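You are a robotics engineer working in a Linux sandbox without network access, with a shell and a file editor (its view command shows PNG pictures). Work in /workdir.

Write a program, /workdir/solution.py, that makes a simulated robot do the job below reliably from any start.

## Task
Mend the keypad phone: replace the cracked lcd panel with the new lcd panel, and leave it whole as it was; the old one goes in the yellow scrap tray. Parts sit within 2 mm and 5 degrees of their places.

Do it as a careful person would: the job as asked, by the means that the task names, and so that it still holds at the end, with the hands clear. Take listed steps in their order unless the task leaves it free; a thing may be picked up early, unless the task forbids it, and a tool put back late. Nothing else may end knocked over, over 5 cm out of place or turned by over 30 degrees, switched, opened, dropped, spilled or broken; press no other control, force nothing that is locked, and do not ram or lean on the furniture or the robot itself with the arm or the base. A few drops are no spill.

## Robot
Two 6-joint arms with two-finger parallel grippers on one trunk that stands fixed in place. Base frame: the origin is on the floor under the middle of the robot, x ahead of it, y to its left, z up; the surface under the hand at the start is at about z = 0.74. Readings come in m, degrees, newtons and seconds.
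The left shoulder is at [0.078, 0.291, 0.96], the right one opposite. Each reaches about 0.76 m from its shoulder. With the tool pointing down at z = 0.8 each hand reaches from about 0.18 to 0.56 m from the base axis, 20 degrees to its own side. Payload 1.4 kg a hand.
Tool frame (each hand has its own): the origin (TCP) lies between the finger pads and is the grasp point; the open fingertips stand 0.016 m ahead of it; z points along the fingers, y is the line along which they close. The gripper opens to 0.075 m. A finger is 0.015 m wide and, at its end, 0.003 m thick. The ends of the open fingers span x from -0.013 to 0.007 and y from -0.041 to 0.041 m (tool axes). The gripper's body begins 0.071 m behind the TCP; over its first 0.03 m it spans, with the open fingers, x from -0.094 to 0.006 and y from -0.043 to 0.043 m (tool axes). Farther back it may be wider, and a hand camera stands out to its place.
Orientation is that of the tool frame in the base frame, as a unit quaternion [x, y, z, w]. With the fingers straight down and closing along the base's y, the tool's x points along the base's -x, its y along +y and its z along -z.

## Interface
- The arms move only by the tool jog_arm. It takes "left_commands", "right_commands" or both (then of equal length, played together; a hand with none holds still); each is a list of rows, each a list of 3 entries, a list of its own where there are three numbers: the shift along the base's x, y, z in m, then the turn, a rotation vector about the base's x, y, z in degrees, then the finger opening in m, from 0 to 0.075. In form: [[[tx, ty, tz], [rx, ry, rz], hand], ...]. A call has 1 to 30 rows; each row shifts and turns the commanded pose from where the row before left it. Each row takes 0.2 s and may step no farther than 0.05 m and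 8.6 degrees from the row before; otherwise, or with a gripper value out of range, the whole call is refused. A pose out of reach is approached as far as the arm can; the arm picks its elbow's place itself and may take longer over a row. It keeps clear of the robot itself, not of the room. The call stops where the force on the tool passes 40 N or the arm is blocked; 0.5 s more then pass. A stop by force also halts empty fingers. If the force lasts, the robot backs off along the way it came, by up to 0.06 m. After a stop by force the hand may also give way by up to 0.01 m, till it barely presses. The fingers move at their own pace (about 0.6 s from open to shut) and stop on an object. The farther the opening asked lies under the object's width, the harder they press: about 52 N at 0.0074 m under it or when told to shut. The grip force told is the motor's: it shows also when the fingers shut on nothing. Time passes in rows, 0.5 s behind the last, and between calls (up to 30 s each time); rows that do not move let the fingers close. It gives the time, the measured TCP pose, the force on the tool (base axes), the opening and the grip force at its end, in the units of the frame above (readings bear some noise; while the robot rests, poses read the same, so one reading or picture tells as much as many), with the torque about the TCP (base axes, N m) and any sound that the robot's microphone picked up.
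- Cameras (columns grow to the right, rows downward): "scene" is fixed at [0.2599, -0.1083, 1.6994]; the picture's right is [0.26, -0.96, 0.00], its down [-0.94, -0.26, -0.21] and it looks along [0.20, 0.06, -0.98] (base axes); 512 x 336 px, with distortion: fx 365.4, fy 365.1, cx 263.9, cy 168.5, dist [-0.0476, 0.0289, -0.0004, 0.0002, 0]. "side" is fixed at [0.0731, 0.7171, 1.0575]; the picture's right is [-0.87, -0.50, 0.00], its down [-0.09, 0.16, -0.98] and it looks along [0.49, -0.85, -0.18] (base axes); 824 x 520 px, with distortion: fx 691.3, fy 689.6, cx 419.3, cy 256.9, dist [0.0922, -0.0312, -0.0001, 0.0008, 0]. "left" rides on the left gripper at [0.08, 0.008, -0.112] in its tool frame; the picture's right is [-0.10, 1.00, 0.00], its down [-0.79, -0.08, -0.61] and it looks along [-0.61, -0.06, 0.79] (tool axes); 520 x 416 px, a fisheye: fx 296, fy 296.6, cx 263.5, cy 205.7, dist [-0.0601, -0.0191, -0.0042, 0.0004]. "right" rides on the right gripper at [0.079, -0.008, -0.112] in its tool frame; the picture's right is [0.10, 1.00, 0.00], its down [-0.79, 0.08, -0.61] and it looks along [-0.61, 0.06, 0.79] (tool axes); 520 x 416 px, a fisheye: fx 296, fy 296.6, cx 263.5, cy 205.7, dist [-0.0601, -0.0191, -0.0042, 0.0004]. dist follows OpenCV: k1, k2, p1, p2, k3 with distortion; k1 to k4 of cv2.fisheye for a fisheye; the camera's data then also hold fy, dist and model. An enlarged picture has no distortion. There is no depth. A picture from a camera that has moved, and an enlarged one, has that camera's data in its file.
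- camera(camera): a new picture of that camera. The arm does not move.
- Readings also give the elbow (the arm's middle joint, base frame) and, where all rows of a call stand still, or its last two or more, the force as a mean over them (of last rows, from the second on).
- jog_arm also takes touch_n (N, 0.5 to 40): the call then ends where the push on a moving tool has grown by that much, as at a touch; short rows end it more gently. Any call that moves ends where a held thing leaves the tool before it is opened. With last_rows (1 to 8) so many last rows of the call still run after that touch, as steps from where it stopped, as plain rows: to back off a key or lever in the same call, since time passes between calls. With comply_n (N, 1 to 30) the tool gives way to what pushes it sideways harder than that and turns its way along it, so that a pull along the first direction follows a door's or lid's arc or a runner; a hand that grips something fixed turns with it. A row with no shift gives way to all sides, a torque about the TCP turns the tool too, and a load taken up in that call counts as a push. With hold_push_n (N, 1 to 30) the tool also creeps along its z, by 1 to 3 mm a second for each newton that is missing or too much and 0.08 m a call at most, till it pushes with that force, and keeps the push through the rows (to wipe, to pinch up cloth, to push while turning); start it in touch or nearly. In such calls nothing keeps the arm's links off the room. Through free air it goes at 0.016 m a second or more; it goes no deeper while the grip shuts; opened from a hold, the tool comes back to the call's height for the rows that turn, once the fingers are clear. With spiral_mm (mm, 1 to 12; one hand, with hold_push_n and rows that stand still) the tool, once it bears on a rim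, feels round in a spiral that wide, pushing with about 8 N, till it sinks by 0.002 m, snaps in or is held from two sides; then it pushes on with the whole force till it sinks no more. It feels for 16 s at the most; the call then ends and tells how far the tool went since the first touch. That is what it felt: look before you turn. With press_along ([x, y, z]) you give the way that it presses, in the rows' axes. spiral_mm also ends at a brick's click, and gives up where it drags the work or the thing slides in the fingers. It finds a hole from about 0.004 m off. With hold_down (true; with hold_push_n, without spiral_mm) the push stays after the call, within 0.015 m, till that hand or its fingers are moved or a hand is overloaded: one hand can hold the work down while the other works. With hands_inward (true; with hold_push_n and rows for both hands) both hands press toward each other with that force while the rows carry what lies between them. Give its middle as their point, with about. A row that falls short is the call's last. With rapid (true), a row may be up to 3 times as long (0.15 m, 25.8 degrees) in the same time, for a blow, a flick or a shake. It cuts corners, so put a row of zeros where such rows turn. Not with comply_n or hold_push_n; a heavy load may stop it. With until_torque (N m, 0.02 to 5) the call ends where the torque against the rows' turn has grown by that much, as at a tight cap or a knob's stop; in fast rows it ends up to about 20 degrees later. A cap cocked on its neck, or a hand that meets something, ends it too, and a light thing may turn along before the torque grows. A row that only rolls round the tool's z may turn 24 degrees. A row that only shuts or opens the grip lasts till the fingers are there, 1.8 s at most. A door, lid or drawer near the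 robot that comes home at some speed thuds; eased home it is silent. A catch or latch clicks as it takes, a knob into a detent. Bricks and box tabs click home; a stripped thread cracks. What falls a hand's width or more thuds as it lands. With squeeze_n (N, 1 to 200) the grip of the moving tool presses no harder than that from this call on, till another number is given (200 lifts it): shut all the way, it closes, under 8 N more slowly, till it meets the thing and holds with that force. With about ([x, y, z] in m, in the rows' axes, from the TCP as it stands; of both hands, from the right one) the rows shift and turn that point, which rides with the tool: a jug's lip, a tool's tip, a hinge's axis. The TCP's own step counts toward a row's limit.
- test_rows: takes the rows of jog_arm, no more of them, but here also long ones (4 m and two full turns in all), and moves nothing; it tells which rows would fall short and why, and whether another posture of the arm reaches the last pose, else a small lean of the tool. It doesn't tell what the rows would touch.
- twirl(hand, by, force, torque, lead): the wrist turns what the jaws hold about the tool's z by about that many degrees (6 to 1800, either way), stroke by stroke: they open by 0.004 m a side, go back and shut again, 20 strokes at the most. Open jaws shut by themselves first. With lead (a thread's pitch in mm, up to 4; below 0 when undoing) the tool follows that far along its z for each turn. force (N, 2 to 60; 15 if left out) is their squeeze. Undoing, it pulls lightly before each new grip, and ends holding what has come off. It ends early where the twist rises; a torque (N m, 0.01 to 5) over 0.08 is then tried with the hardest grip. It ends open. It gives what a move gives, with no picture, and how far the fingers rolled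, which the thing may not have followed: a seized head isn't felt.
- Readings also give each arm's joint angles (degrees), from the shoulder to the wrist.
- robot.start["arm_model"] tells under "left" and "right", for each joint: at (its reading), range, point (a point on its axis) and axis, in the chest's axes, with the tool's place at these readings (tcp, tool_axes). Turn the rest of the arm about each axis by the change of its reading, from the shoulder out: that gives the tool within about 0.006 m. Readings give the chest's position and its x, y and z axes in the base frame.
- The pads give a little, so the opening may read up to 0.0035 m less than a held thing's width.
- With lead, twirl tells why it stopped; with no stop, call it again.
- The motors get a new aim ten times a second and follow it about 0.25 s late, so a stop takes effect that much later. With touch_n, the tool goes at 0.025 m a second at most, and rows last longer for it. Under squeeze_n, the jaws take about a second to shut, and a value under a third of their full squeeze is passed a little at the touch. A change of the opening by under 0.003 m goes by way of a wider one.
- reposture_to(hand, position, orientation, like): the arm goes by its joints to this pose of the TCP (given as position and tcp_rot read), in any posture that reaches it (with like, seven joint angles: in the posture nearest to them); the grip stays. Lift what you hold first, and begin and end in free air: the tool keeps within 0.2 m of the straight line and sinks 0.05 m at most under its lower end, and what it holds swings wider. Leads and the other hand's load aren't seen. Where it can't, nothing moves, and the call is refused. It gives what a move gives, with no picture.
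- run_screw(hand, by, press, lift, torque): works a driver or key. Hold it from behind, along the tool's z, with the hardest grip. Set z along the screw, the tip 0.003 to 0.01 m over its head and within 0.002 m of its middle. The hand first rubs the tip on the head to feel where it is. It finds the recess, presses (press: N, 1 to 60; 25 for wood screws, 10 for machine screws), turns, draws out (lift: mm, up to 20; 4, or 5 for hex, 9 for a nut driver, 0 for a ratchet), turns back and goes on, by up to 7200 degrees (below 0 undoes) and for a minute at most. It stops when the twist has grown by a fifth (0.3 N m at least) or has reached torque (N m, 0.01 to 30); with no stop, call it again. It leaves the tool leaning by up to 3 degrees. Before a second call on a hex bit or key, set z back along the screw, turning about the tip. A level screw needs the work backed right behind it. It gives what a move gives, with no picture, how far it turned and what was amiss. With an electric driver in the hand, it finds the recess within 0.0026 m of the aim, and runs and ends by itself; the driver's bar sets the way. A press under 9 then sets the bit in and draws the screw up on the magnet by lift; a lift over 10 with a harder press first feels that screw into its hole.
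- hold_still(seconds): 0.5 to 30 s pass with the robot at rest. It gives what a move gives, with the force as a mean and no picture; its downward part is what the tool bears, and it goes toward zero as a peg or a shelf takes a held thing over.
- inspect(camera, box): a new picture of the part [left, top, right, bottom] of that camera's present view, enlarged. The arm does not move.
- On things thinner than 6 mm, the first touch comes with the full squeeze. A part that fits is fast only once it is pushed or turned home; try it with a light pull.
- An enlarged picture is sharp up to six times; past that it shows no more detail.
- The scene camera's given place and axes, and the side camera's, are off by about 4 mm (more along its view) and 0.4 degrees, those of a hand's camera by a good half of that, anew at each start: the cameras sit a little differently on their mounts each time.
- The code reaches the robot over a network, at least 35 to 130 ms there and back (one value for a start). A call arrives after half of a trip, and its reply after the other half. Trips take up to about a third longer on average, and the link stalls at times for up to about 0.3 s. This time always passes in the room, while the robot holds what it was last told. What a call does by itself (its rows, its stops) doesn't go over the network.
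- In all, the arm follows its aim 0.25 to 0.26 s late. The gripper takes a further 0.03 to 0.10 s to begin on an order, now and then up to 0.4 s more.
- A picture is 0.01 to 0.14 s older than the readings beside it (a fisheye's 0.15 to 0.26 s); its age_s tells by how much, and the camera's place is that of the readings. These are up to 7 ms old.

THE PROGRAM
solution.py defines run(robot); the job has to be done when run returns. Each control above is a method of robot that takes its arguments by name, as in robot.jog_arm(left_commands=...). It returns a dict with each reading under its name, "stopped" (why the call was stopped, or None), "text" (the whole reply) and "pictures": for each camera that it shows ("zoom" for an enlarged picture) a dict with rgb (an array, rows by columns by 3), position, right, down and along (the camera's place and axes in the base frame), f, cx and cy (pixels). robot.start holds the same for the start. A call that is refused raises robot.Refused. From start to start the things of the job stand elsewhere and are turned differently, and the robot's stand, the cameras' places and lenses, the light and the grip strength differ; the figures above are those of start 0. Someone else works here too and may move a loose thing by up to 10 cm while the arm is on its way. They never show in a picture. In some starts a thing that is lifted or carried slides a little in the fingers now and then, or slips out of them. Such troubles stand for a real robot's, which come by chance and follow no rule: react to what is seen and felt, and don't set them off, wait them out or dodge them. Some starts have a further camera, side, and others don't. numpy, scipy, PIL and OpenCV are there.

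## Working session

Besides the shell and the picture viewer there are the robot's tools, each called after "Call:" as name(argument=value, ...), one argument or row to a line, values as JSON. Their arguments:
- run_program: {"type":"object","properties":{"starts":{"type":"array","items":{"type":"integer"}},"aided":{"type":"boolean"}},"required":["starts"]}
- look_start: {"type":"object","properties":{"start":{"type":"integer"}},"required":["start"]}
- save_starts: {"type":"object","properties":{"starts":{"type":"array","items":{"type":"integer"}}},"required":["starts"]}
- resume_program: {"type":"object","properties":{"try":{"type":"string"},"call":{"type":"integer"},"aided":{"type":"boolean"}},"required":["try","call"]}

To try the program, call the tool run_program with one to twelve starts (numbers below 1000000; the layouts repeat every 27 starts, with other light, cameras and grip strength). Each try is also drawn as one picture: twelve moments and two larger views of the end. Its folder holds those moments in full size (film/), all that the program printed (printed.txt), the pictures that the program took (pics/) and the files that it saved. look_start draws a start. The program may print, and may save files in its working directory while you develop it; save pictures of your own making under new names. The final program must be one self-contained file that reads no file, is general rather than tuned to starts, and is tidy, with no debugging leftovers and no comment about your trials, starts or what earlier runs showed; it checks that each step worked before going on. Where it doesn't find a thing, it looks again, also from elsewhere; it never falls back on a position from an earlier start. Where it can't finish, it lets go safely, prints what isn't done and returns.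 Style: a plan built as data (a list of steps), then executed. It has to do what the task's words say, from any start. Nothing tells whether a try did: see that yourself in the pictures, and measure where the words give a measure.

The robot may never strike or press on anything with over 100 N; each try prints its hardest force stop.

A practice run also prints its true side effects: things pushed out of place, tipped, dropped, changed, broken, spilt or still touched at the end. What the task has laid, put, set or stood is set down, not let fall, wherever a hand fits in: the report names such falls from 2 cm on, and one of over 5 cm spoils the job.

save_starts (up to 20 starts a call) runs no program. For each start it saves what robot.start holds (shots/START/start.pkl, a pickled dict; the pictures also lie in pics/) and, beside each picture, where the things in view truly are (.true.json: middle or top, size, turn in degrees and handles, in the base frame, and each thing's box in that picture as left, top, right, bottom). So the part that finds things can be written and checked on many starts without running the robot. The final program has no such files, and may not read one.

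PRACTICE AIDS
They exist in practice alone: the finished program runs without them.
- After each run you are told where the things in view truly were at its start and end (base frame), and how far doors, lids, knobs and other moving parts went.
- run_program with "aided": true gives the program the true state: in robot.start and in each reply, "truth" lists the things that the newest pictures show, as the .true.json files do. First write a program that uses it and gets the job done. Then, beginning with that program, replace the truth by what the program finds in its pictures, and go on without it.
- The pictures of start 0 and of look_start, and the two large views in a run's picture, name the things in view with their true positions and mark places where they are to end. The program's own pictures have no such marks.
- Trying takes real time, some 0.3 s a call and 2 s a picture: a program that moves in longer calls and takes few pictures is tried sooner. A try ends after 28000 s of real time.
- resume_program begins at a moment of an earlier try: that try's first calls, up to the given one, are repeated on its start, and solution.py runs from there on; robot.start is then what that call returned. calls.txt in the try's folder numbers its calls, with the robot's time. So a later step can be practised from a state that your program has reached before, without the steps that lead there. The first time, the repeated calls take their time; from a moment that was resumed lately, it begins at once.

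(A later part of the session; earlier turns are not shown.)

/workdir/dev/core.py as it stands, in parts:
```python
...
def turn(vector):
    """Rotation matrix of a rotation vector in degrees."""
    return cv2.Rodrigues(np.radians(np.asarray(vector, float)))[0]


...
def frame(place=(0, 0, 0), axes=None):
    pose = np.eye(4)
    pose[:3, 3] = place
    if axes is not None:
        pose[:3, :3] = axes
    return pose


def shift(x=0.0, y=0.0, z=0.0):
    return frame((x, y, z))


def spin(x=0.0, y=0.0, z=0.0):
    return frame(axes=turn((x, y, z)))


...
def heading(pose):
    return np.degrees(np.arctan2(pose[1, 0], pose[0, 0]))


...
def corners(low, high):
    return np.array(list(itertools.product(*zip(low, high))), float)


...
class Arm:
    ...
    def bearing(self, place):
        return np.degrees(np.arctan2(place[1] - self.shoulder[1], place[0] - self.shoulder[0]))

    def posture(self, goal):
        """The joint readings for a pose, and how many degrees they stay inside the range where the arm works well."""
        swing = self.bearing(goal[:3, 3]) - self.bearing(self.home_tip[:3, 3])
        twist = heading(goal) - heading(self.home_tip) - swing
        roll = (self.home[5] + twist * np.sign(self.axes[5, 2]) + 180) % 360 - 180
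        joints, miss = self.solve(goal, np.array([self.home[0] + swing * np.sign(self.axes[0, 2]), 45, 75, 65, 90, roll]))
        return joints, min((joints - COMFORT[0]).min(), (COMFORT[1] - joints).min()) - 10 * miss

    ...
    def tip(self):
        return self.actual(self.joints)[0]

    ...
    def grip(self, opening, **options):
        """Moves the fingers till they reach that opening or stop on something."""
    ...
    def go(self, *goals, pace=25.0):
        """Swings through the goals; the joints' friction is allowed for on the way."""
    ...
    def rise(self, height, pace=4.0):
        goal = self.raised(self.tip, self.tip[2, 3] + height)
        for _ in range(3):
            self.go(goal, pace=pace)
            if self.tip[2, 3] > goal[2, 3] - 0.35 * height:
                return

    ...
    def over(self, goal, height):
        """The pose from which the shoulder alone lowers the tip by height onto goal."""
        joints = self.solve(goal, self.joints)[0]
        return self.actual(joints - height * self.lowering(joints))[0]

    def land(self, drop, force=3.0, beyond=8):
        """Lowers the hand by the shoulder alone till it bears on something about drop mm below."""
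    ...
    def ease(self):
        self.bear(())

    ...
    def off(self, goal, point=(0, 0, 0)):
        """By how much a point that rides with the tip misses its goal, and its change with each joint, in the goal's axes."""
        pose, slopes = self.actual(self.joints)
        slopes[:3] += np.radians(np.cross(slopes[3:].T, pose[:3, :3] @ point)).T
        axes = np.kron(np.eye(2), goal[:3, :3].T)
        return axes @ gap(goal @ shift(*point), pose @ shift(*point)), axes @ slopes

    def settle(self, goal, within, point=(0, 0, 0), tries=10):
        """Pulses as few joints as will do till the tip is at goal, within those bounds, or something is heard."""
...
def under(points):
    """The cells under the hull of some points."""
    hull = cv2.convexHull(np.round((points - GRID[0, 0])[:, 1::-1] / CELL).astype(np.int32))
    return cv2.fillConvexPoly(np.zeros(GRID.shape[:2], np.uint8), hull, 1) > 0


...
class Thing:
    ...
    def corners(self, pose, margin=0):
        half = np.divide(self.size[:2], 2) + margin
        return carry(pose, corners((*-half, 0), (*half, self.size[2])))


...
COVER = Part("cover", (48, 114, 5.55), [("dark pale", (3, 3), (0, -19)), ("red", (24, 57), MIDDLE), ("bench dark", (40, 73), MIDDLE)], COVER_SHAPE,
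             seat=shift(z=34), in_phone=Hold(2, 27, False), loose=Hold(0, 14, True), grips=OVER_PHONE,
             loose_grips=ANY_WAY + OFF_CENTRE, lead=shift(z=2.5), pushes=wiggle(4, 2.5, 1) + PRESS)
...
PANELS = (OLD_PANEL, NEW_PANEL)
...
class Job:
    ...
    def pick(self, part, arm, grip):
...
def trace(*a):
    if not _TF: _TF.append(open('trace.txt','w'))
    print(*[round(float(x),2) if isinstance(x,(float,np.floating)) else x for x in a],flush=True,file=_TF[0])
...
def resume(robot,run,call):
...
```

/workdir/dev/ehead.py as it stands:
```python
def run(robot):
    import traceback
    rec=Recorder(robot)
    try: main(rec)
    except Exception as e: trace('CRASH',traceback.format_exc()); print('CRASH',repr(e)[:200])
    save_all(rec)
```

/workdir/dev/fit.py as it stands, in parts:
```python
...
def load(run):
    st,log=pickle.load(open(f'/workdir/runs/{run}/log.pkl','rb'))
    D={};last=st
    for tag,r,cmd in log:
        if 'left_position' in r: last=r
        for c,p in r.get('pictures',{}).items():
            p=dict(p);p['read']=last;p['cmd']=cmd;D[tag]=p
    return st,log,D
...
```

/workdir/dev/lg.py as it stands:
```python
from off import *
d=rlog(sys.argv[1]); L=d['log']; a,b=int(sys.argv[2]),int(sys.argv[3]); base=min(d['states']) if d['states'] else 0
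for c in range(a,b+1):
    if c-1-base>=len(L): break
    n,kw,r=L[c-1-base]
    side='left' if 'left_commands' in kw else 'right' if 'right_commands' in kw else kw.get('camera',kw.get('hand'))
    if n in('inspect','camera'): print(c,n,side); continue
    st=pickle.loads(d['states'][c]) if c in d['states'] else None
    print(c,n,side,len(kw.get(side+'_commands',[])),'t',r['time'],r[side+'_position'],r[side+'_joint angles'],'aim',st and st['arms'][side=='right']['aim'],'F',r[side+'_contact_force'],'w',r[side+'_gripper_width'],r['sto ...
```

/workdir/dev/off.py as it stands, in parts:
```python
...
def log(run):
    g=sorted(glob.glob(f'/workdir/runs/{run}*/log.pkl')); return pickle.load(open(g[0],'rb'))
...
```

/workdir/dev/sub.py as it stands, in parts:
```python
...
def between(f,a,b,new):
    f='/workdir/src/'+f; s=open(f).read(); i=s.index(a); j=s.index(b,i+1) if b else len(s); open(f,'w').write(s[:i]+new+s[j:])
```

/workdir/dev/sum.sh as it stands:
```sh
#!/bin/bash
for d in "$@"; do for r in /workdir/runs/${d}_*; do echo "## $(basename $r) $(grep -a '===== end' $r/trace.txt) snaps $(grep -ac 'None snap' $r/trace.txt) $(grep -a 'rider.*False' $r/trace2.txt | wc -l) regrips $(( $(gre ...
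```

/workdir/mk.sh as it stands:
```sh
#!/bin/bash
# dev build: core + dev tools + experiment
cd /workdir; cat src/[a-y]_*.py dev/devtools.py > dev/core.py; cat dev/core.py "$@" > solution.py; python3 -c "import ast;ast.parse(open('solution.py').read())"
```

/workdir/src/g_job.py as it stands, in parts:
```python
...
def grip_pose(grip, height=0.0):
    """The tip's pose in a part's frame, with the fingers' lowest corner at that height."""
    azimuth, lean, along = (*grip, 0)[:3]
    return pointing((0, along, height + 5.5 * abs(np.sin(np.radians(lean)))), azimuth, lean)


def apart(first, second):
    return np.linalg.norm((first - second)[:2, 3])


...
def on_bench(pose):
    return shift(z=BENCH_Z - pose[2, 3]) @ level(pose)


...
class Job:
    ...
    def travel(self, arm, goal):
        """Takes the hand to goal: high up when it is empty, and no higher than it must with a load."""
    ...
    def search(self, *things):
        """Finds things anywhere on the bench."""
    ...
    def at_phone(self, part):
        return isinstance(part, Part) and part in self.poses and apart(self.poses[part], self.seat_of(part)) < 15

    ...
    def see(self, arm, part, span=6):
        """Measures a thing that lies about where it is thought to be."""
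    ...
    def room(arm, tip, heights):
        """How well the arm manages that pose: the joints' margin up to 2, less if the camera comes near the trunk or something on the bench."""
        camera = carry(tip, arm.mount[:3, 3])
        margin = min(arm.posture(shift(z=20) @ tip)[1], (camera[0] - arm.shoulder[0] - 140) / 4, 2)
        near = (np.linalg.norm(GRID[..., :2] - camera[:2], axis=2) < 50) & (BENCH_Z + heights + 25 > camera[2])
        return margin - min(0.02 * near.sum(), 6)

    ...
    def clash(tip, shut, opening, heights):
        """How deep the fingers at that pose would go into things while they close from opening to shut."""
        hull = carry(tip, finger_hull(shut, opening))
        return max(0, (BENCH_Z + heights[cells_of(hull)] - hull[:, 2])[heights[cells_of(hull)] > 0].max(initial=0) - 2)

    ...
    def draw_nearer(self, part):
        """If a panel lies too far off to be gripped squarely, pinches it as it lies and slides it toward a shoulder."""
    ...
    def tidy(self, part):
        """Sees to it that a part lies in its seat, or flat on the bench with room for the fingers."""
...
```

```bash
cd /workdir && cut -c1-220 runs/065_start60/trace.txt | head -40
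```

```text
===== fit the new panel n 152
DRAW new panel 1.76 right [-0.74 -0.06  0.67 -0.05  1.00  0.04 -0.67  0.00 -0.74] [-75.87 -25.37   0.00] n 152
  see new panel 0.96 101 moved [-1.76 -2.10 -1.57 -0.36  0.37 -0.15] at [693.60 -89.67 738.43] tilt 0.51 seat 
  lined [-1.48  1.10 -0.44 -0.07 -0.26 -0.29]
   land 12 12 z 741.72 ahead [ 0.02  3.15 -0.07  0.20 -0.01  0.03] lag 1.83 push 1.38 F [-0.5, 0.8, 4.4]
  pinched 19.6
  drawn [ 621.63 -116.56  742.71] 19.5 [2.2, 0.8, -0.3]
   land 0 0 z 741.54 ahead [ 0.10  2.36 -0.01  0.04 -0.00  0.02] lag 1.67 push 0.81 F [-0.5, -0.7, 3.4]
search new panel 0.75 [718.00 -78.00 740.00] -7.5
  outline 0.95 [719.87 -78.02 738.26] -6.78 0.46
direct -1362.0 left (270, 17)
relay -243.6 2.0 [350.00   0.00 740.00] -90.0 right (180, -42) left (270, 5)
PICK new panel right (180, -42) n 172
  see new panel 0.98 108 moved [-0.21 -1.28  2.83 -0.30  0.17 -0.19] at [718.89 -78.96 742.83] tilt 0.35 seat 
TROUBLE fit the new panel the new panel lies badly for that grip n 174
DRAW new panel -7.19 right [-0.68 -0.06  0.73 -0.04  1.00  0.05 -0.73  0.00 -0.68] [-75.84 -25.45   0.00] n 176
  see new panel 0.94 103 moved [-1.87  1.97 -4.25 -0.08  0.03  0.18] at [717.02 -76.99 738.57] tilt 0.43 seat 
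  lined [-1.62 -0.75 -0.37 -0.02 -0.18  0.34]
   land 12 12 z 741.85 ahead [ 0.04  2.21  1.84  0.23 -0.00  0.09] lag 2.01 push 1.44 F [-8.2, -2.9, 4.8]
   land 12 16 z 741.95 ahead [ 0.00  2.43  1.92  0.52 -0.41  0.08] lag 2.01 push 1.44 F [1.3, 1.6, 6.4]
   land 12 20 z 741.53 ahead [-0.02  2.85  1.62  0.83 -0.63 -0.01] lag 2.01 push 1.44 F [-5.3, -1.2, 6.9]
  pinched 45.3
  drawn [ 648.68 -101.39  743.40] 45.3 [0.8, 0.3, 0.3]
   land 0 0 z 741.87 ahead [ 0.12  2.56  0.04  0.02 -0.00  0.02] lag 1.88 push 0.86 F [-5.4, -2.4, 3.3]
search new panel 0.97 [ 658.00 -102.00  740.00] 0.0
  outline 0.86 [ 658.27 -102.76  740.12] 2.42 0.36
direct -843.41 right (270, 5)
relay 1.3 2.0 [350.00   0.00 740.00] -30.0 right (180, -35) left (270, 5)
PICK new panel right (180, -35) n 202
  see new panel 1.0 110 moved [-2.32 -0.78 -1.32 -0.39  0.45 -0.06] at [ 655.99 -103.56  738.68] tilt 0.59 seat 
  see new panel 1.0 110 moved [-0.46  1.57 -0.10 -0.06 -0.03  0.09] at [ 655.53 -101.99  738.58] tilt 0.61 seat 
  lined [ 1.99  0.41  0.85  0.08 -0.31 -0.08] n 211
  see new panel 0.98 108 moved [-0.36  0.66 -0.07  0.03  0.04  0.03] at [ 655.16 -101.34  738.51] tilt 0.62 seat 
   land 6 6 z 739.76 ahead [ 0.01  3.66  0.53 -0.38 -0.02 -0.01] lag 2.09 push 2.18 F [-9.8, -3.1, 6.3]
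  see new panel 0.97 107 moved [-0.55 -0.32 -2.33 -0.02  0.15 -0.03] at [ 654.62 -101.66  736.19] tilt 0.75 seat 
  landed [ 1.02  1.27 -0.21 -0.08 -0.55 -0.01] turned [-0.02  0.15 -0.03] n 214
  grip 45.0 n 216 [-1.92  0.22 -0.36  0.14 -0.48  0.03]
  load new panel 0.95 88 w 45.0 moved [-0.34  0.00  0.08 -0.13 -0.05  0.01] held [  1.30  -0.02   3.49  27.00 -26.91 -87.12]
SET DOWN new panel [350.00   0.00 740.00] n 218
  load new panel 0.95 88 w 45.0 moved [ 0.03 -0.02 -0.00  0.02  0.07  0.01] held [  1.27  -0.02   3.50  27.06 -26.96 -87.12]
```

```bash
cd /workdir && python3 - <<'E'
import sys; sys.path.insert(0,'dev')
from sub import sub, between
between('g_job.py','    def draw_nearer(','    def tidy(','''    def draw_nearer(self, part):
        """If a panel lies too far off to be gripped squarely, pinches it askew and slides it toward a shoulder."""
        pose, heights, plans = on_bench(self.poses[part]), self.heights(part), []
        arm = min(self.arms, key=lambda each: apart(pose, frame(each.shoulder)))
        if part not in PANELS or self.at_phone(part) or max(arm.posture(pose @ grip_pose(grip, 10))[1] for grip in part.loose_grips) > -2:
            return
        toward = arm.bearing(pose[:3, 3]) + 180
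        square = 90 * round((toward - heading(pose)) / 90)
        for skew, veer, lean in itertools.product((0, -12, 12, -24, 24), (0, -20, 20, -40, 40), (-36, -42, -47)):
            in_part, way = spin(z=square + skew) @ shift(-4) @ grip_pose((0, lean)), turn((0, 0, toward + veer)) @ (65, 0, 0)
            swept = under(np.r_[part.corners(pose, 10), part.corners(shift(*way) @ pose, 16)])
            merit = min(self.room(arm, shift(*way * share) @ pose @ in_part, heights) for share in (0, 0.5, 1))
            merit -= self.clash(pose @ in_part, 35, 68, heights) + 3 * np.minimum(heights, 16)[swept].mean()
            plans.append((merit - abs(skew) / 10 - abs(veer) / 100, in_part, way))
        merit, in_part, way = max(plans, key=lambda plan: plan[0])
        trace("DRAW", part.name, merit, arm.side, heading(in_part), in_part[2, 2], way, "n", self.robot.n)
        arm.opening = 64
        self.travel(arm, shift(z=30) @ pose @ in_part)
        self.see(arm, part, 25)
        start = on_bench(self.poses.pop(part)) @ in_part
        arm.go(shift(z=20) @ start, pace=10)
        arm.settle(arm.over(start, 12), (2, 3, 3, 1.5, 3, 4))
        trace("  lined", arm.off(arm.over(start, 12))[0])
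        arm.land(12, 3, beyond=16)
        arm.grip(20, squeeze_n=10)
        trace("  pinched", arm.width)
        arm.go(shift(z=-3) @ arm.tip, shift(*way - (0, 0, 3)) @ arm.tip, pace=4)
        trace("  drawn", arm.tip[:3, 3], arm.width, arm.reply[arm.side + "_contact_force"])
        arm.land(0, 2, beyond=16)
        arm.ease()
        arm.grip(64)
        arm.rise(25)
        self.search(part)

''')
E
dev/r.sh 062_start60 152 5
```

```text
(no output)
```

Call:
resume_program(
  try="062_start60",
  call=152,
)

```text
start 60: the program ran to its end; ended at 510 s after 190 calls; force stops 0; side effects: none; picture: runs/066_start60/film.png
truly, at the start (base frame, m): new lcd panel middle [0.605, -0.087, 0.742], turned -107.0 degrees; front housing middle [0.53, 0.142, 0.768], turned -90.0 degrees; rear housing middle [0.53, 0.142, 0.772], turned -90.0 degrees; red back cover middle [0.53, 0.142, 0.777], turned -90.0 degrees; scrap tray top [0.641, 0.025, 0.744], turned -21.0 degrees; purple cell middle [0.455, -0.183, 0.772], turned 98.0 degrees; purple cell middle [0.455, -0.233, 0.772], turned 145.0 degrees; purple cell middle [0.505, -0.183, 0.772], turned -90.0 degrees; purple cell middle [0.505, -0.233, 0.772], turned -43.0 degrees; purple cell middle [0.455, -0.283, 0.772], turned -168.0 degrees; purple cell middle [0.505, -0.283, 0.772], turned 4.0 degrees; purple cell middle [0.455, -0.333, 0.772], turned -121.0 degrees; purple cell middle [0.505, -0.333, 0.772], turned 51.0 degrees; blue control board middle [0.59, -0.258, 0.755], turned -92.0 degrees; yellow scrap tray middle [0.641, 0.025, 0.752], turned -21.0 degrees; grey top plate middle [0.68, -0.258, 0.752], turned -88.0 degrees
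truly, at the end (base frame, m): new lcd panel middle [0.53, 0.118, 0.767], turned -90.0 degrees; green main board middle [0.53, 0.142, 0.771], turned -90.0 degrees; tiny loudspeaker middle [0.53, 0.104, 0.772], turned -90.0 degrees; camera module middle [0.53, 0.123, 0.773], turned -91.0 degrees; white flat battery middle [0.53, 0.162, 0.775], turned -90.0 degrees; front housing middle [0.53, 0.142, 0.768], turned -90.0 degrees; rear housing middle [0.53, 0.142, 0.772], turned -90.0 degrees; red back cover middle [0.53, 0.142, 0.777], turned -90.0 degrees; cracked lcd panel middle [0.636, 0.028, 0.746], turned 154.0 degrees; scrap tray top [0.641, 0.025, 0.744], turned -21.0 degrees; purple cell middle [0.455, -0.333, 0.772], turned -121.0 degrees; purple cell middle [0.455, -0.283, 0.772], turned -168.0 degrees; power bank base middle [0.515, -0.453, 0.794], turned -90.0 degrees; purple cell middle [0.505, -0.333, 0.772], turned 51.0 degrees; purple cell middle [0.455, -0.233, 0.772], turned 145.0 degrees; purple cell middle [0.505, -0.283, 0.772], turned 4.0 degrees
```

```bash
cd /workdir && cut -c1-220 runs/066_start60/trace.txt | head -24; dev/sum.sh 066
```

```text
===== fit the new panel n 152
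DRAW new panel -0.5 right -156.0 -0.68 [-61.64 -20.62   0.00] n 152
  see new panel 0.98 103 moved [-1.54 -1.75 -1.34 -0.37  0.25 -0.15] at [693.82 -89.33 738.66] tilt 0.45 seat 
  lined [ 0.17  2.83  1.71 -0.21 -0.13 -0.26]
   land 12 12 z 741.75 ahead [ 0.08  2.91 -0.29  0.30  0.06  0.01] lag 1.73 push 1.4 F [-4.0, -0.1, 3.3]
  pinched 45.2
  drawn [ 640.89 -113.99  743.33] 45.2 [1.4, 1.1, 0.6]
   land 0 0 z 741.88 ahead [ 0.04  2.29  0.02  0.03 -0.01 -0.01] lag 1.61 push 0.84 F [-3.2, -1.8, 2.9]
search new panel 0.95 [ 650.00 -116.00  740.00] 0.0
  outline 0.89 [ 651.36 -115.87  738.58] 0.64 0.27
direct -769.52 right (270, 5)
relay 1.3 2.0 [350.00   0.00 740.00] -30.0 right (180, -35) left (270, 5)
PICK new panel right (180, -35) n 170
  see new panel 1.0 110 moved [-2.35 -1.61 -1.49 -0.41  0.43 -0.13] at [ 648.48 -117.15  738.51] tilt 0.6 seat 
  see new panel 0.98 108 moved [-0.15  1.39  0.01 -0.06 -0.06  0.05] at [ 648.33 -115.75  738.52] tilt 0.6 seat 
  lined [ 0.16 -0.25 -0.07  0.08 -0.15  0.04] n 179
  see new panel 0.99 109 moved [-0.68  1.43 -0.02  0.03  0.04  0.09] at [ 647.65 -114.32  738.50] tilt 0.6 seat 
   land 6 6 z 739.97 ahead [ 0.04  3.64 -0.01  0.00 -0.00 -0.01] lag 1.67 push 2.14 F [-6.1, -2.3, 5.8]
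  see new panel 0.97 107 moved [-0.68 -0.71 -2.24 -0.06  0.23 -0.05] at [ 646.97 -115.03  736.26] tilt 0.81 seat 
  landed [ 1.12  1.11 -0.11  0.00 -0.04 -0.02] turned [-0.06  0.23 -0.05] n 182
  grip 45.1 n 184 [-2.09  1.36 -0.45 -0.02  0.16  0.08]
  load new panel 0.95 88 w 45.1 moved [-0.23  0.01 -0.10  0.03  0.05 -0.13] held [  1.20  -0.01   3.81  27.42 -27.41 -86.82]
SET DOWN new panel [350.00   0.00 740.00] n 186
  load new panel 0.96 89 w 45.1 moved [ 0.09 -0.04 -0.02  0.06  0.09 -0.00] held [  1.10  -0.02   3.84  27.51 -27.49 -86.79]
## 066_start60 ===== end n 342 snaps 1 0 regrips 0
```

```bash
cd /workdir && sed -n '/snap the rear/,$p' runs/066_start60/trace.txt | cut -c1-200
```

```text
===== snap the rear housing on n 256
direct 2.0 left (270, 0)
PICK rear housing left (270, 0) n 256
  see rear housing 0.92 166 moved [-0.32  0.91 -0.20  0.06  0.04  0.11] at [382.77 190.78 738.55] tilt 0.25 seat 
  see rear housing 0.92 158 moved [-0.26 -0.86  0.36 -0.20  0.03 -0.09] at [382.51 189.92 738.91] tilt 0.22 seat 
   land 12.2 12.2 z 739.04 ahead [ 0.03  2.24 -0.00  0.01  0.08 -0.00] lag 1.34 push 1.15 F [-3.2, 2.1, 5.7]
  see rear housing 0.94 160 moved [-0.60  0.28 -0.85  0.07  0.15  0.03] at [381.91 190.20 738.06] tilt 0.37 seat 
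  landed [ 0.62 -0.24  0.98  0.78  0.72  0.01] turned [0.07 0.15 0.03] n 265
  grip 47.4 n 267 [-2.13 -0.33 -0.71 -0.62 -0.40 -0.04]
  load rear housing 0.84 132 w 47.4 moved [0.17 0.48 0.51 0.03 0.62 0.65] held [-0.16  0.15  0.46  0.69  0.16 -0.64]
FIT rear housing n 269
  load rear housing 0.83 129 w 47.4 moved [ 0.02  0.06 -0.10  0.06 -0.08  0.00] held [-0.18  0.09  0.56  0.62  0.25 -0.64]
  sync left 0.89 75 [ 0.91  1.48  0.54 -0.06 -0.05  0.14]
  seat [ 2.35  1.84 21.58 -0.03 -0.54  0.37]
  lined [-0.45 -0.34 -0.91  0.29  0.17 -0.04] n 274
  wide 0.74 73 0.96 98
  sync left 0.96 98 [-0.50 -0.77 -0.17  0.07  0.09 -0.11]
  seat [ 0.31 -1.51  4.40  0.15  0.03 -0.14]
  lined [ 0.25  0.16  0.43  0.18  0.19 -0.14] n 277
  sync left 0.95 89 [-0.24 -1.40  0.45  0.08 -0.12 -0.15]
  seat [ 1.07 -1.46  6.37  0.19 -0.29 -0.29]
  lined [-0.27  0.59  0.40  0.06  0.24 -0.05] n 280
  sync left 0.98 81 [ 0.05  0.30 -0.38 -0.16  0.02  0.09]
  seat [ 1.78 -0.27  5.53 -0.00 -0.27  0.04]
  [call 282] None snap
   land 3 3 z 766.15 ahead [ 0.01  2.10 -0.07  0.13 -0.02 -0.01] lag 1.86 push 0.68 F [-3.2, 1.2, 2.1]
   land 3 7 z 765.77 ahead [-0.00  2.53 -0.06  0.12 -0.01 -0.09] lag 1.86 push 0.68 F [-5.5, 2.2, 3.1]
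  sync left 0.93 155 [-0.41 -0.38  0.00  0.10  0.06 -0.03]
  see rear housing 0.91 163 moved [ 0.04  0.27 -0.55  0.12  0.64  0.10] at [535.62 138.60 766.45] tilt 0.66 seat [ 0.04  0.27 -0.55  0.12  0.64  0.10]
  home? [ 0.14  0.23 -0.40 -0.05  0.23 -0.15  0.14  0.31 -0.94 -0.06  0.31 -0.69]
===== snap the cover on n 287
direct 2.0 left (270, 0)
PICK cover left (270, 0) n 287
  see cover 0.92 98 moved [-0.37  0.51  0.29  0.09 -0.24  0.25] at [311.31 214.26 739.62] tilt 0.48 seat 
  see cover 0.88 89 moved [-0.31 -0.41  0.07 -0.23  0.16 -0.13] at [310.99 213.84 739.69] tilt 0.44 seat 
  lined [-0.46  0.55  0.44  0.52  0.40 -0.13] n 295
  see cover 0.89 94 moved [ 0.41  0.12  0.28 -0.09 -0.08  0.10] at [311.40 213.96 739.97] tilt 0.33 seat 
   land 6.55 6.55 z 739.46 ahead [-0.03  1.79 -0.06  0.05  0.01  0.03] lag 1.09 push 0.87 F [-2.2, 0.2, 4.3]
  see cover 0.88 93 moved [-0.88  0.10 -0.71  0.05  0.21 -0.07] at [310.52 214.07 739.27] tilt 0.54 seat 
  landed [-0.65  0.22  0.20  0.53  0.47 -0.20] turned [ 0.05  0.21 -0.07] n 298
  grip 47.2 n 300 [-1.95  1.13  0.09 -0.28 -0.31  0.12]
  load cover 0.9 79 w 47.2 moved [ 0.01  0.19  1.09  0.20  0.89 -0.20] held [ 0.01 -0.84 -0.89  0.27 -0.36 -0.00]
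FIT cover n 302
  load cover 0.77 75 w 47.2 moved [-0.16  0.05  0.44  0.57  0.40  0.24] held [ 0.17 -0.90 -1.32 -0.30 -0.76 -0.23]
  sync left 0.89 75 [ 0.48  1.74 -0.04 -0.27  0.01  0.14]
  seat [ 1.54  1.67 25.38  0.22  0.25  0.23]
  lined [0.60 0.07 0.08 0.22 0.18 0.08] n 310
  sync left 0.99 81 [ 0.14  0.17 -0.02  0.25  0.01 -0.00]
  seat [ 1.31  0.48  5.55  0.34 -0.13  0.07]
   land 3 3 z 773.92 ahead [ 0.00  2.37 -0.28  0.30  0.06 -0.00] lag 1.71 push 0.68 F [-0.6, -1.0, 1.9]
  load cover 0.9 80 w 47.2 moved [ 0.13 -0.00 -0.42 -0.47 -0.27 -0.21] held [ 0.03 -0.89 -0.91  0.17 -0.49 -0.02]
  sync left 0.96 99 [-0.05 -0.46  0.39 -0.04 -0.02  0.02]
  home? [0.13 0.15 0.79 0.31 0.15 0.42 0.13 0.08 0.63 0.31 0.08 0.26]
  sync left 0.97 148 [ 0.05 -0.32 -0.08  0.01  0.02 -0.01]
  see cover 0.94 101 moved [ 0.09 -0.02  0.10  0.08  0.16 -0.19] at [535.67 138.31 774.10] tilt 0.18 seat [ 0.09 -0.02  0.10  0.08  0.16 -0.19]
  home? [-0.09  0.06  0.08  0.28  0.06  0.24 -0.09 -0.10 -0.05  0.28 -0.10  0.11]
   land 5 5 z 778.41 ahead [-0.09  2.64 -0.04  0.05 -0.01  0.02] lag 1.7 push 1.02 F [-4.2, 1.7, 4.5]
  sync left 0.96 136 [ 0.13  0.73 -0.16  0.01 -0.01  0.11]
  see cover 0.87 101 moved [ 0.01 -0.00 -0.18 -0.01 -0.11 -0.02] at [535.68 138.31 773.92] tilt 0.09 seat [ 0.10 -0.02 -0.08  0.07  0.04 -0.21]
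  home? [-0.11  0.07 -0.14  0.31  0.06  0.01 -0.11 -0.11 -0.17  0.31 -0.11 -0.03]
   land 5 5 z 778.6 ahead [ 0.02  2.85 -0.03  0.17  0.08  0.01] lag 1.81 push 1.05 F [-1.6, 1.3, 3.3]
  sync left 0.91 139 [ 0.32 -0.06  0.22 -0.04 -0.03  0.00]
  see cover 0.87 94 moved [-0.03  0.08  0.27  0.10  0.62  0.02] at [535.65 138.39 774.18] tilt 0.69 seat [ 0.07  0.06  0.18  0.18  0.67 -0.19]
  home? [-0.11  0.14  0.29  0.26  0.13  0.64 -0.12 -0.02 -0.27  0.26 -0.02  0.08]
   land 5 5 z 778.56 ahead [-0.05  2.59 -0.05  0.05 -0.01 -0.04] lag 1.77 push 1.0 F [-4.0, 1.1, 3.2]
  sync left 0.93 143 [-1.04 -2.53 -0.03  0.07  0.06 -0.36]
  see cover 0.92 98 moved [ 0.03 -0.11 -0.11 -0.22 -0.36 -0.00] at [535.68 138.27 774.07] tilt 0.31 seat [ 0.10 -0.05  0.07 -0.04  0.30 -0.19]
  home? [-0.09  0.03  0.24  0.28  0.02  0.15 -0.09 -0.13 -0.02  0.28 -0.13 -0.10]
===== draw the hands clear n 341
===== end n 342
```

```bash
cd /workdir/dev && python3 lg.py 066_start60 309 342 | cut -c1-230; python3 - <<'E'
import pickle
d=pickle.load(open('/workdir/runs/066_start60/log.pkl','rb'))
import collections
print(collections.Counter((n,k) for n,kw,r in d['log'] for k in r if not k.startswith(('left','right','chest'))))
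print([ (i,r['text'][-80:]) for i,(n,kw,r) in enumerate(d['log']) if 'snap' in r['text'] or 'click' in r['text']])
E
cat ../runs/066_start60/printed.txt; ls ../runs/066_start60
```

```text
309 jog_arm left 2 t 455.2 [0.532, 0.1392, 0.7984] [14.4, 55.9, 0.0, 63.6, 59.4, 91.6, 104.3] aim [ 14.49  55.58  63.88  58.52  91.54 104.28] F [-2.7, 0.4, -0.3] w 0.0472  []
310 jog_arm left 2 t 456.2 [0.5315, 0.1382, 0.7943] [14.5, 55.9, 0.0, 64.6, 58.1, 91.6, 104.3] aim [ 14.59  55.60  64.53  57.70  91.53 104.26] F [0.1, -0.3, 0.5] w 0.0472  []
311 inspect left
312 jog_arm left 5 t 458.2 [0.5302, 0.1385, 0.79] [14.6, 56.3, 0.0, 64.9, 57.8, 91.5, 104.3] aim [ 14.55  58.34  64.61  57.63  91.52 104.28] F [-0.6, -1.0, 1.9] w 0.0472  []
313 jog_arm left 16 t 462.2 [0.5304, 0.1384, 0.7893] [14.5, 56.7, 0.0, 64.2, 58.2, 91.4, 104.3] aim [ 14.55  56.83  64.89  57.32  91.46 104.29] F [-2.2, 1.3, 4.2] w 0.0472  []
314 inspect left
315 inspect left
316 jog_arm left 1 t 463.8 [0.5327, 0.1381, 0.7898] [14.5, 56.7, 0.0, 64.2, 57.8, 91.4, 104.3] aim [ 14.55  56.83  64.89  57.32  91.46 104.29] F [-0.3, 0.6, -0.7] w 0.0616  []
317 jog_arm left 9 t 466.2 [0.5319, 0.1382, 0.8175] [14.5, 54.5, 0.0, 61.8, 62.4, 91.4, 104.3] aim [ 14.48  54.20  61.27  62.44  91.34 104.27] F [-0.3, 0.1, -0.3] w 0.0616  []
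318 inspect left
319 jog_arm left 5 t 468.4 [0.5335, 0.1437, 0.814] [13.8, 54.5, 0.0, 62.7, 61.3, 91.4, 103.8] aim [ 13.72  54.49  62.73  61.43  91.25 103.62] F [1.4, 0.2, -0.4] w 0.0265  []
320 jog_arm left 2 t 469.4 [0.5313, 0.1447, 0.8024] [13.8, 55.3, 0.0, 63.9, 59.9, 91.5, 103.9] aim [ 13.79  54.90  63.49  59.84  91.43 103.76] F [-1.5, 1.2, 0.1] w 0.0071  []
321 jog_arm left 2 t 470.4 [0.5326, 0.1442, 0.8027] [13.8, 55.3, 0.0, 63.9, 59.6, 91.5, 103.8] aim [ 13.78  54.95  64.14  59.05  91.43 103.78] F [1.5, -0.4, -0.2] w 0.0047  []
322 jog_arm left 2 t 471.5 [0.5298, 0.1451, 0.798] [13.8, 55.3, 0.0, 65.0, 58.9, 91.4, 103.8] aim [ 13.73  54.93  64.30  58.90  91.32 103.75] F [0.1, -0.1, -0.6] w 0.0047  []
323 jog_arm left 2 t 472.5 [0.5325, 0.1446, 0.8003] [13.6, 55.2, 0.0, 64.5, 58.9, 91.2, 103.6] aim [ 13.68  54.93  64.20  58.93  91.20 103.60] F [2.2, -0.1, 0.2] w 0.0047  []
324 jog_arm left 7 t 474.5 [0.5302, 0.1444, 0.7945] [13.7, 55.9, 0.0, 64.5, 58.8, 91.2, 103.6] aim [ 13.65  58.24  64.29  58.76  91.15 103.58] F [-4.2, 1.7, 4.5] w 0.0047  []
325 jog_arm left 8 t 476.7 [0.5306, 0.1444, 0.7954] [13.7, 55.9, 0.0, 64.4, 58.9, 91.0, 103.6] aim [ 13.74  56.45  64.33  58.71  91.15 103.56] F [0.0, -0.2, 3.6] w 0.0047  []
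326 jog_arm left 10 t 479.5 [0.5315, 0.1465, 0.8186] [13.5, 54.6, 0.0, 61.4, 63.4, 91.1, 103.7] aim [ 13.68  53.79  61.72  63.09  90.98 103.55] F [0.6, 0.2, -0.7] w 0.0605  []
327 inspect left
328 jog_arm left 8 t 482.2 [0.531, 0.1079, 0.8122] [17.9, 57.9, 0.0, 56.7, 64.8, 91.3, 107.3] aim [ 17.88  57.30  57.17  64.28  91.26 107.68] F [-0.8, -0.3, -0.7] w 0.0104  []
329 jog_arm left 2 t 483.4 [0.5326, 0.1087, 0.7999] [17.8, 59.3, 0.0, 56.7, 63.6, 91.5, 107.3] aim [ 17.92  58.63  56.70  63.53  91.41 107.36] F [-2.6, 0.8, -1.3] w 0.0048  []
330 jog_arm left 7 t 485.4 [0.5314, 0.109, 0.7949] [17.8, 59.9, 0.0, 56.7, 63.4, 91.4, 107.3] aim [ 17.85  62.28  56.71  63.40  91.45 107.35] F [-1.6, 1.3, 3.3] w 0.0048  []
331 jog_arm left 8 t 487.6 [0.5313, 0.1084, 0.7959] [17.9, 59.8, 0.0, 56.6, 63.5, 91.4, 107.3] aim [ 17.83  60.33  56.74  63.24  91.36 107.34] F [-1.5, 1.1, 2.4] w 0.0048  []
332 jog_arm left 10 t 490.2 [0.5292, 0.1065, 0.8201] [18.0, 58.3, 0.0, 54.1, 67.8, 90.9, 107.0] aim [ 17.91  57.83  53.77  67.75  91.37 107.33] F [2.4, -1.3, -0.7] w 0.0601  []
333 jog_arm left 8 t 492.5 [0.5289, 0.1405, 0.8203] [14.4, 54.4, 0.0, 61.2, 64.0, 91.6, 104.3] aim [ 14.54  54.15  60.84  63.73  91.24 104.36] F [-0.5, 0.8, -1.2] w 0.0601  []
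334 inspect left
335 jog_arm left 7 t 495.1 [0.5304, 0.1673, 0.8102] [11.1, 53.3, 0.0, 65.8, 60.0, 91.2, 101.0] aim [ 11.05  52.95  65.35  60.41  91.20 100.88] F [2.4, 0.0, 0.0] w 0.0102  []
336 jog_arm left 2 t 496.2 [0.5317, 0.1671, 0.8014] [11.2, 54.4, 0.0, 65.8, 58.9, 91.6, 100.8] aim [ 11.13  54.03  65.62  58.93  91.46 100.68] F [0.7, -0.8, -0.9] w 0.0041  []
337 jog_arm left 7 t 498.2 [0.5295, 0.1671, 0.7946] [11.3, 55.2, 0.0, 65.9, 58.9, 91.6, 100.8] aim [ 11.25  57.35  65.62  58.88  91.49 100.76] F [-4.0, 1.1, 3.2] w 0.0041  []
338 jog_arm left 8 t 500.4 [0.5296, 0.1673, 0.795] [11.2, 55.1, 0.0, 65.8, 59.0, 91.5, 100.8] aim [ 11.30  55.64  65.67  58.83  91.49 100.80] F [-4.2, 0.8, 2.2] w 0.0041  []
339 jog_arm left 10 t 503.0 [0.5276, 0.1664, 0.818] [11.2, 53.4, 0.0, 63.7, 63.0, 91.0, 100.5] aim [ 11.23  52.91  63.16  63.20  91.38 100.80] F [0.0, -0.2, -0.7] w 0.0602  []
340 jog_arm left 8 t 505.3 [0.5277, 0.135, 0.8201] [14.9, 54.6, 0.0, 61.0, 64.0, 91.1, 104.2] aim [ 14.54  54.18  60.75  63.85  91.21 104.31] F [2.8, -0.5, -0.1] w 0.0602  []
341 inspect left
342 jog_arm left 18 t 510.1 [0.1868, 0.4686, 0.9612] [-51.5, -5.1, 0.0, 113.5, 69.9, 91.8, -0.7] aim [-51.41  -5.09 114.11  69.65  91.19  -1.38] F [0.8, -0.7, 0.7] w 0.0602  []
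Counter({('jog_arm', 'stopped'): 133, ('jog_arm', 'text'): 133, ('jog_arm', 'time'): 133, ('inspect', 'stopped'): 57, ('inspect', 'text'): 57, ('inspect', '2.47 times; it has an f, cx and cy of its own'): 4, ('inspect', '2.05 times; it has an f, cx and cy of its own'): 4, ('inspect', '1.48 times; it has an f, cx and cy of its own'): 3, ('inspect', '2.04 times; it has an f, cx and cy of its own'): 2, ('inspect', '2.59 times; it has an f, cx and cy of its own'): 2, ('inspect', '2.44 times; it has an f, cx and cy of its own'): 2, ('inspect', '2.48 times; it has an f, cx and cy of its own'): 2, ('inspect', '1.44 times; it has an f, cx and cy of its own'): 2, ('inspect', '1.47 times; it has an f, cx and cy of its own'): 2, ('inspect', '1.36 times; it has an f, cx and cy of its own'): 2, ('inspect', '1.89 times; it has an f, cx and cy of its own'): 2, ('inspect', '1.52 times; it has an f, cx and cy of its own'): 2, ('inspect', '3.03 times; it has an f, cx and cy of its own'): 1, ('inspect', '3.00 times; it has an f, cx and cy of its own'): 1, ('inspect', '9.73 times; it has an f, cx and cy of its own'): 1, ('inspect', '2.26 times; it has an f, cx and cy of its own'): 1, ('inspect', '2.49 times; it has an f, cx and cy of its own'): 1, ('inspect', '2.39 times; it has an f, cx and cy of its own'): 1, ('inspect', '2.45 times; it has an f, cx and cy of its own'): 1, ('inspect', '1.61 times; it has an f, cx and cy of its own'): 1, ('inspect', '2.38 times; it has an f, cx and cy of its own'): 1, ('inspect', '1.54 times; it has an f, cx and cy of its own'): 1, ('inspect', '2.22 times; it has an f, cx and cy of its own'): 1, ('inspect', '2.12 times; it has an f, cx and cy of its own'): 1, ('inspect', '1.38 times; it has an f, cx and cy of its own'): 1, ('inspect', '1.32 times; it has an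 f, cx and cy of its own'): 1, ('inspect', '1.43 times; it has an f, cx and cy of its own'): 1, ('inspect', '2.02 times; it has an f, cx and cy of its own'): 1, ('inspect', '1.88 times; it has an f, cx and cy of its own'): 1, ('inspect', '1.82 times; it has an f, cx and cy of its own'): 1, ('inspect', '1.80 times; it has an f, cx and cy of its own'): 1, ('inspect', '1.35 times; it has an f, cx and cy of its own'): 1, ('inspect', '1.37 times; it has an f, cx and cy of its own'): 1, ('jog_arm', 'heard'): 1, ('inspect', '1.45 times; it has an f, cx and cy of its own'): 1, ('inspect', '1.46 times; it has an f, cx and cy of its own'): 1, ('inspect', '1.96 times; it has an f, cx and cy of its own'): 1, ('inspect', '1.40 times; it has an f, cx and cy of its own'): 1, ('inspect', '1.87 times; it has an f, cx and cy of its own'): 1, ('inspect', '1.49 times; it has an f, cx and cy of its own'): 1, ('inspect', '1.50 times; it has an f, cx and cy of its own'): 1})
[(129, '.96]\nchest axes: [[1.0, 0.0, 0.0], [0.0, 1.0, 0.0], [0.0, 0.0, 1.0]]\nheard: snap')]
calls.txt
film
film.png
log.pkl
pics
printed.txt
solution.py
trace.txt
trace2.txt
```

View /workdir/runs/066_start60/film.png

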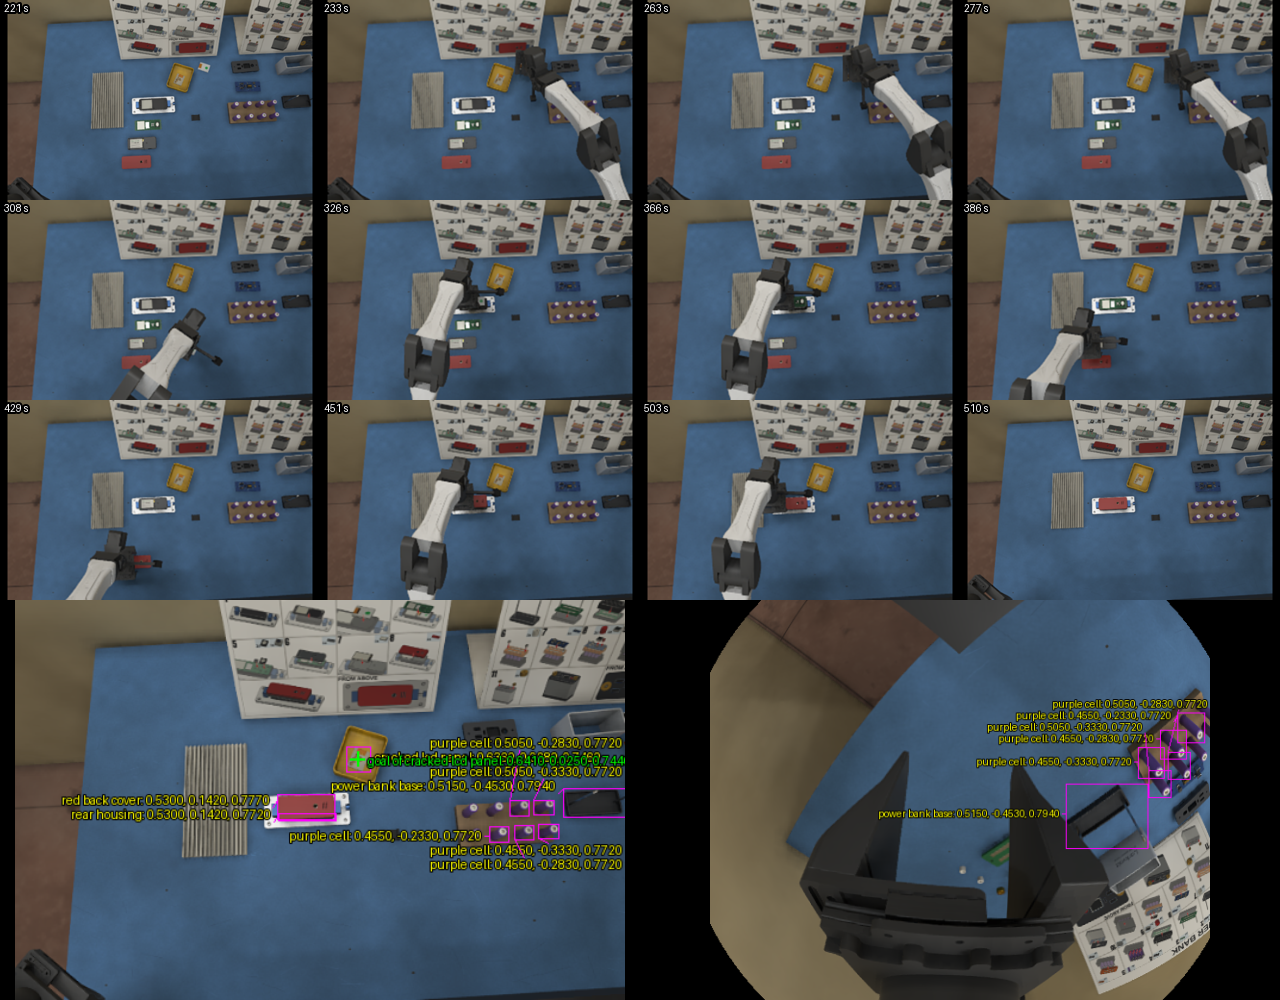

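```bash
cd /workdir && for d in runs/0[3-6]*; do [ -f $d/trace.txt ] && s=$(grep -ao 'None \(snap\|pop\)[a-z ,]*' $d/trace.txt | tr '\n' ';' | sed 's/None //g') && [ "$s" = "pop;pop;snap;" ] && echo "$d $(grep -a '=====' $d/trace.txt | tail -2 | tr '\n' ' ')"; done
cat > dev/e21.py <<'E'
def main(robot):
    job=resume(robot,'066_start60',341)
    job.pick(COVER,job.arms[0],(270,0))
E
./mk.sh dev/ehead.py dev/e21.py; head -3 runs/066_start60/calls.txt; tail -3 runs/066_start60/calls.txt
```

```text
runs/030_start0 ===== put the board back n 266 ===== snap the rear housing on n 291 
runs/030_start2 ===== put the board back n 190 ===== snap the rear housing on n 222 
runs/030_start3 ===== put the board back n 200 ===== snap the rear housing on n 228 
runs/030_start4 ===== put the board back n 222 ===== snap the rear housing on n 268 
runs/045_start31 ===== snap the rear housing on n 247 ===== snap the cover on n 273 
runs/048_start14 ===== snap the rear housing on n 551 ===== snap the cover on n 577 
1 3.0 s jog_arm
2 3.4 s inspect
3 6.8 s jog_arm
340 505.3 s jog_arm
341 505.8 s inspect
342 510.1 s jog_arm
```

Call:
resume_program(
  try="066_start60",
  call=341,
)

```text
start 60: the program ran to its end; ended at 520 s after 12 calls; force stops 0; side effects: kp cover is still touched; picture: runs/067_start60/film.png
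truly, at the start (base frame, m): new lcd panel middle [0.605, -0.087, 0.742], turned -107.0 degrees; front housing middle [0.53, 0.142, 0.768], turned -90.0 degrees; rear housing middle [0.53, 0.142, 0.772], turned -90.0 degrees; red back cover middle [0.53, 0.142, 0.777], turned -90.0 degrees; scrap tray top [0.641, 0.025, 0.744], turned -21.0 degrees; purple cell middle [0.455, -0.183, 0.772], turned 98.0 degrees; purple cell middle [0.455, -0.233, 0.772], turned 145.0 degrees; purple cell middle [0.505, -0.183, 0.772], turned -90.0 degrees; purple cell middle [0.505, -0.233, 0.772], turned -43.0 degrees; purple cell middle [0.455, -0.283, 0.772], turned -168.0 degrees; purple cell middle [0.505, -0.283, 0.772], turned 4.0 degrees; purple cell middle [0.455, -0.333, 0.772], turned -121.0 degrees; purple cell middle [0.505, -0.333, 0.772], turned 51.0 degrees; blue control board middle [0.59, -0.258, 0.755], turned -92.0 degrees; yellow scrap tray middle [0.641, 0.025, 0.752], turned -21.0 degrees; grey top plate middle [0.68, -0.258, 0.752], turned -88.0 degrees
truly, at the end (base frame, m): new lcd panel middle [0.53, 0.118, 0.767], turned -90.0 degrees; green main board middle [0.53, 0.142, 0.771], turned -90.0 degrees; tiny loudspeaker middle [0.53, 0.104, 0.772], turned -90.0 degrees; camera module middle [0.53, 0.123, 0.773], turned -91.0 degrees; white flat battery middle [0.53, 0.162, 0.775], turned -90.0 degrees; front housing middle [0.53, 0.142, 0.768], turned -90.0 degrees; rear housing middle [0.53, 0.142, 0.772], turned -90.0 degrees; red back cover middle [0.53, 0.142, 0.795], turned -90.0 degrees; cracked lcd panel middle [0.636, 0.028, 0.746], turned 154.0 degrees; scrap tray top [0.641, 0.025, 0.744], turned -21.0 degrees; yellow scrap tray middle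 [0.641, 0.025, 0.752], turned -21.0 degrees; leaflet middle [0.837, 0.066, 0.873], turned -91.0 degrees; purple cell middle [0.505, -0.183, 0.772], turned -90.0 degrees; purple cell middle [0.455, -0.183, 0.772], turned 98.0 degrees; purple cell middle [0.455, -0.333, 0.772], turned -121.0 degrees; purple cell middle [0.455, -0.283, 0.772], turned -168.0 degrees
```

```bash
cd /workdir && cut -c1-200 runs/067_start60/trace.txt; for r in 045_start31 048_start14; do echo "## $r"; tail -22 runs/$r/trace.txt | cut -c1-170; done
```

```text
PICK cover left (270, 0) n 341
  sync left 0.99 158 [ 0.59  2.14  0.15 -0.11  0.03  0.33]
  see cover 0.91 105 moved [ 0.00  0.10 -0.03 -0.04 -0.19 -0.04] at [535.68 138.37 774.03] tilt 0.14 seat [ 0.10  0.05  0.03 -0.08  0.11 -0.23]
  sync left 0.95 123 [ 0.05  0.02 -0.39  0.06  0.06 -0.05]
  see cover 0.93 99 moved [ 0.05 -0.04 -0.12  0.03  0.09 -0.03] at [535.73 138.33 773.91] tilt 0.21 seat [ 0.15  0.01 -0.09 -0.06  0.20 -0.26]
  lined [-0.09 -0.57 -0.03 -0.01  0.39  0.05] n 348
  sync left 0.97 125 [-0.01 -0.62  0.05 -0.10  0.05 -0.04]
  see cover 0.92 97 moved [ 0.04  0.01 -0.03  0.01  0.03  0.04] at [535.77 138.34 773.89] tilt 0.23 seat [ 0.19  0.01 -0.11 -0.05  0.23 -0.22]
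  grip 47.3 n 351 [ 0.35  0.85 -0.03 -0.25  0.05  0.03]
  [call 352] None pop
  load cover 0.88 79 w 47.3 moved [ 0.01 -0.02  0.05  0.02 -0.01 -0.02] held [-0.01 -0.70  2.00  0.26  0.03 -0.00]
## 045_start31
  outline 0.16 [417.93 211.87 740.31] 179.27 1.65
search cover 0.51 [672.00   8.00 740.00] 135.0
  outline 1.0 [672.50  29.18 759.92] 112.09 33.59
direct -472.63 left (270, 14)
relay -473.03 2.0 [350.00   0.00 740.00] -90.0 left (270, 14) left (270, 0)
TROUBLE snap the cover on no hand can take the cover where it has to go n 303
direct -472.63 left (270, 14)
relay -473.03 2.0 [350.00   0.00 740.00] -90.0 left (270, 14) left (270, 0)
TROUBLE snap the cover on no hand can take the cover where it has to go n 305
direct -472.63 left (270, 14)
relay -473.03 2.0 [350.00   0.00 740.00] -90.0 left (270, 14) left (270, 0)
TROUBLE snap the cover on no hand can take the cover where it has to go n 307
direct -472.63 left (270, 14)
relay -473.03 2.0 [350.00   0.00 740.00] -90.0 left (270, 14) left (270, 0)
TROUBLE snap the cover on no hand can take the cover where it has to go n 309
direct -472.63 left (270, 14)
relay -473.03 2.0 [350.00   0.00 740.00] -90.0 left (270, 14) left (270, 0)
TROUBLE snap the cover on no hand can take the cover where it has to go n 311
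direct -472.63 left (270, 14)
relay -473.03 2.0 [350.00   0.00 740.00] -90.0 left (270, 14) left (270, 0)
TROUBLE snap the cover on no hand can take the cover where it has to go n 313
GAVE UP
## 048_start14
  outline 0.43 [483.45   0.44 723.98] -0.69 52.62
direct -6.39 left (270, 14)
relay -6.1 1.95 [350.00   0.00 740.00] -90.0 right (270, -15) left (270, 5)
PICK cover left (270, 14) n 662
  poor 0.49 [468.53  33.82 756.42]
  wide 0.55 60 [458.21  51.15 732.83]
  see cover 0.55 60 moved [-16.72  38.49  -7.17   4.36   1.98   0.38] at [458.21  51.15 732.83] tilt 4.79 seat 
TROUBLE snap the cover on the cover is not where it was n 665
search cover 0.68 [454.00  88.00 740.00] -172.5
  outline 0.38 [464.38  74.02 751.27] 179.76 1.84
search cover 0.68 [456.00  52.00 740.00] 180.0
  outline 0.54 [458.58  50.50 734.28] -179.98 1.98
search cover 0.68 [454.00  14.00 740.00] -7.5
  outline 0.36 [471.46  25.83 728.58] 0.14 1.36
direct -6.15 left (270, 14)
relay -6.05 1.95 [350.00   0.00 740.00] -60.0 left (90, 0) left (270, 5)
PICK cover left (270, 14) n 675
  poor 0.66 [458.93  53.08 735.63]
  wide 0.66 77 [458.90  53.03 735.59]
  see cover 0.66 77 moved [-9.24 26.62 -4.41  1.64 -0.01  0.50] at [458.90  53.03 735.59] tilt 1.64 seat 
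TROUBLE snap the cover on the cover is not where it was n 678
GAVE UP
```

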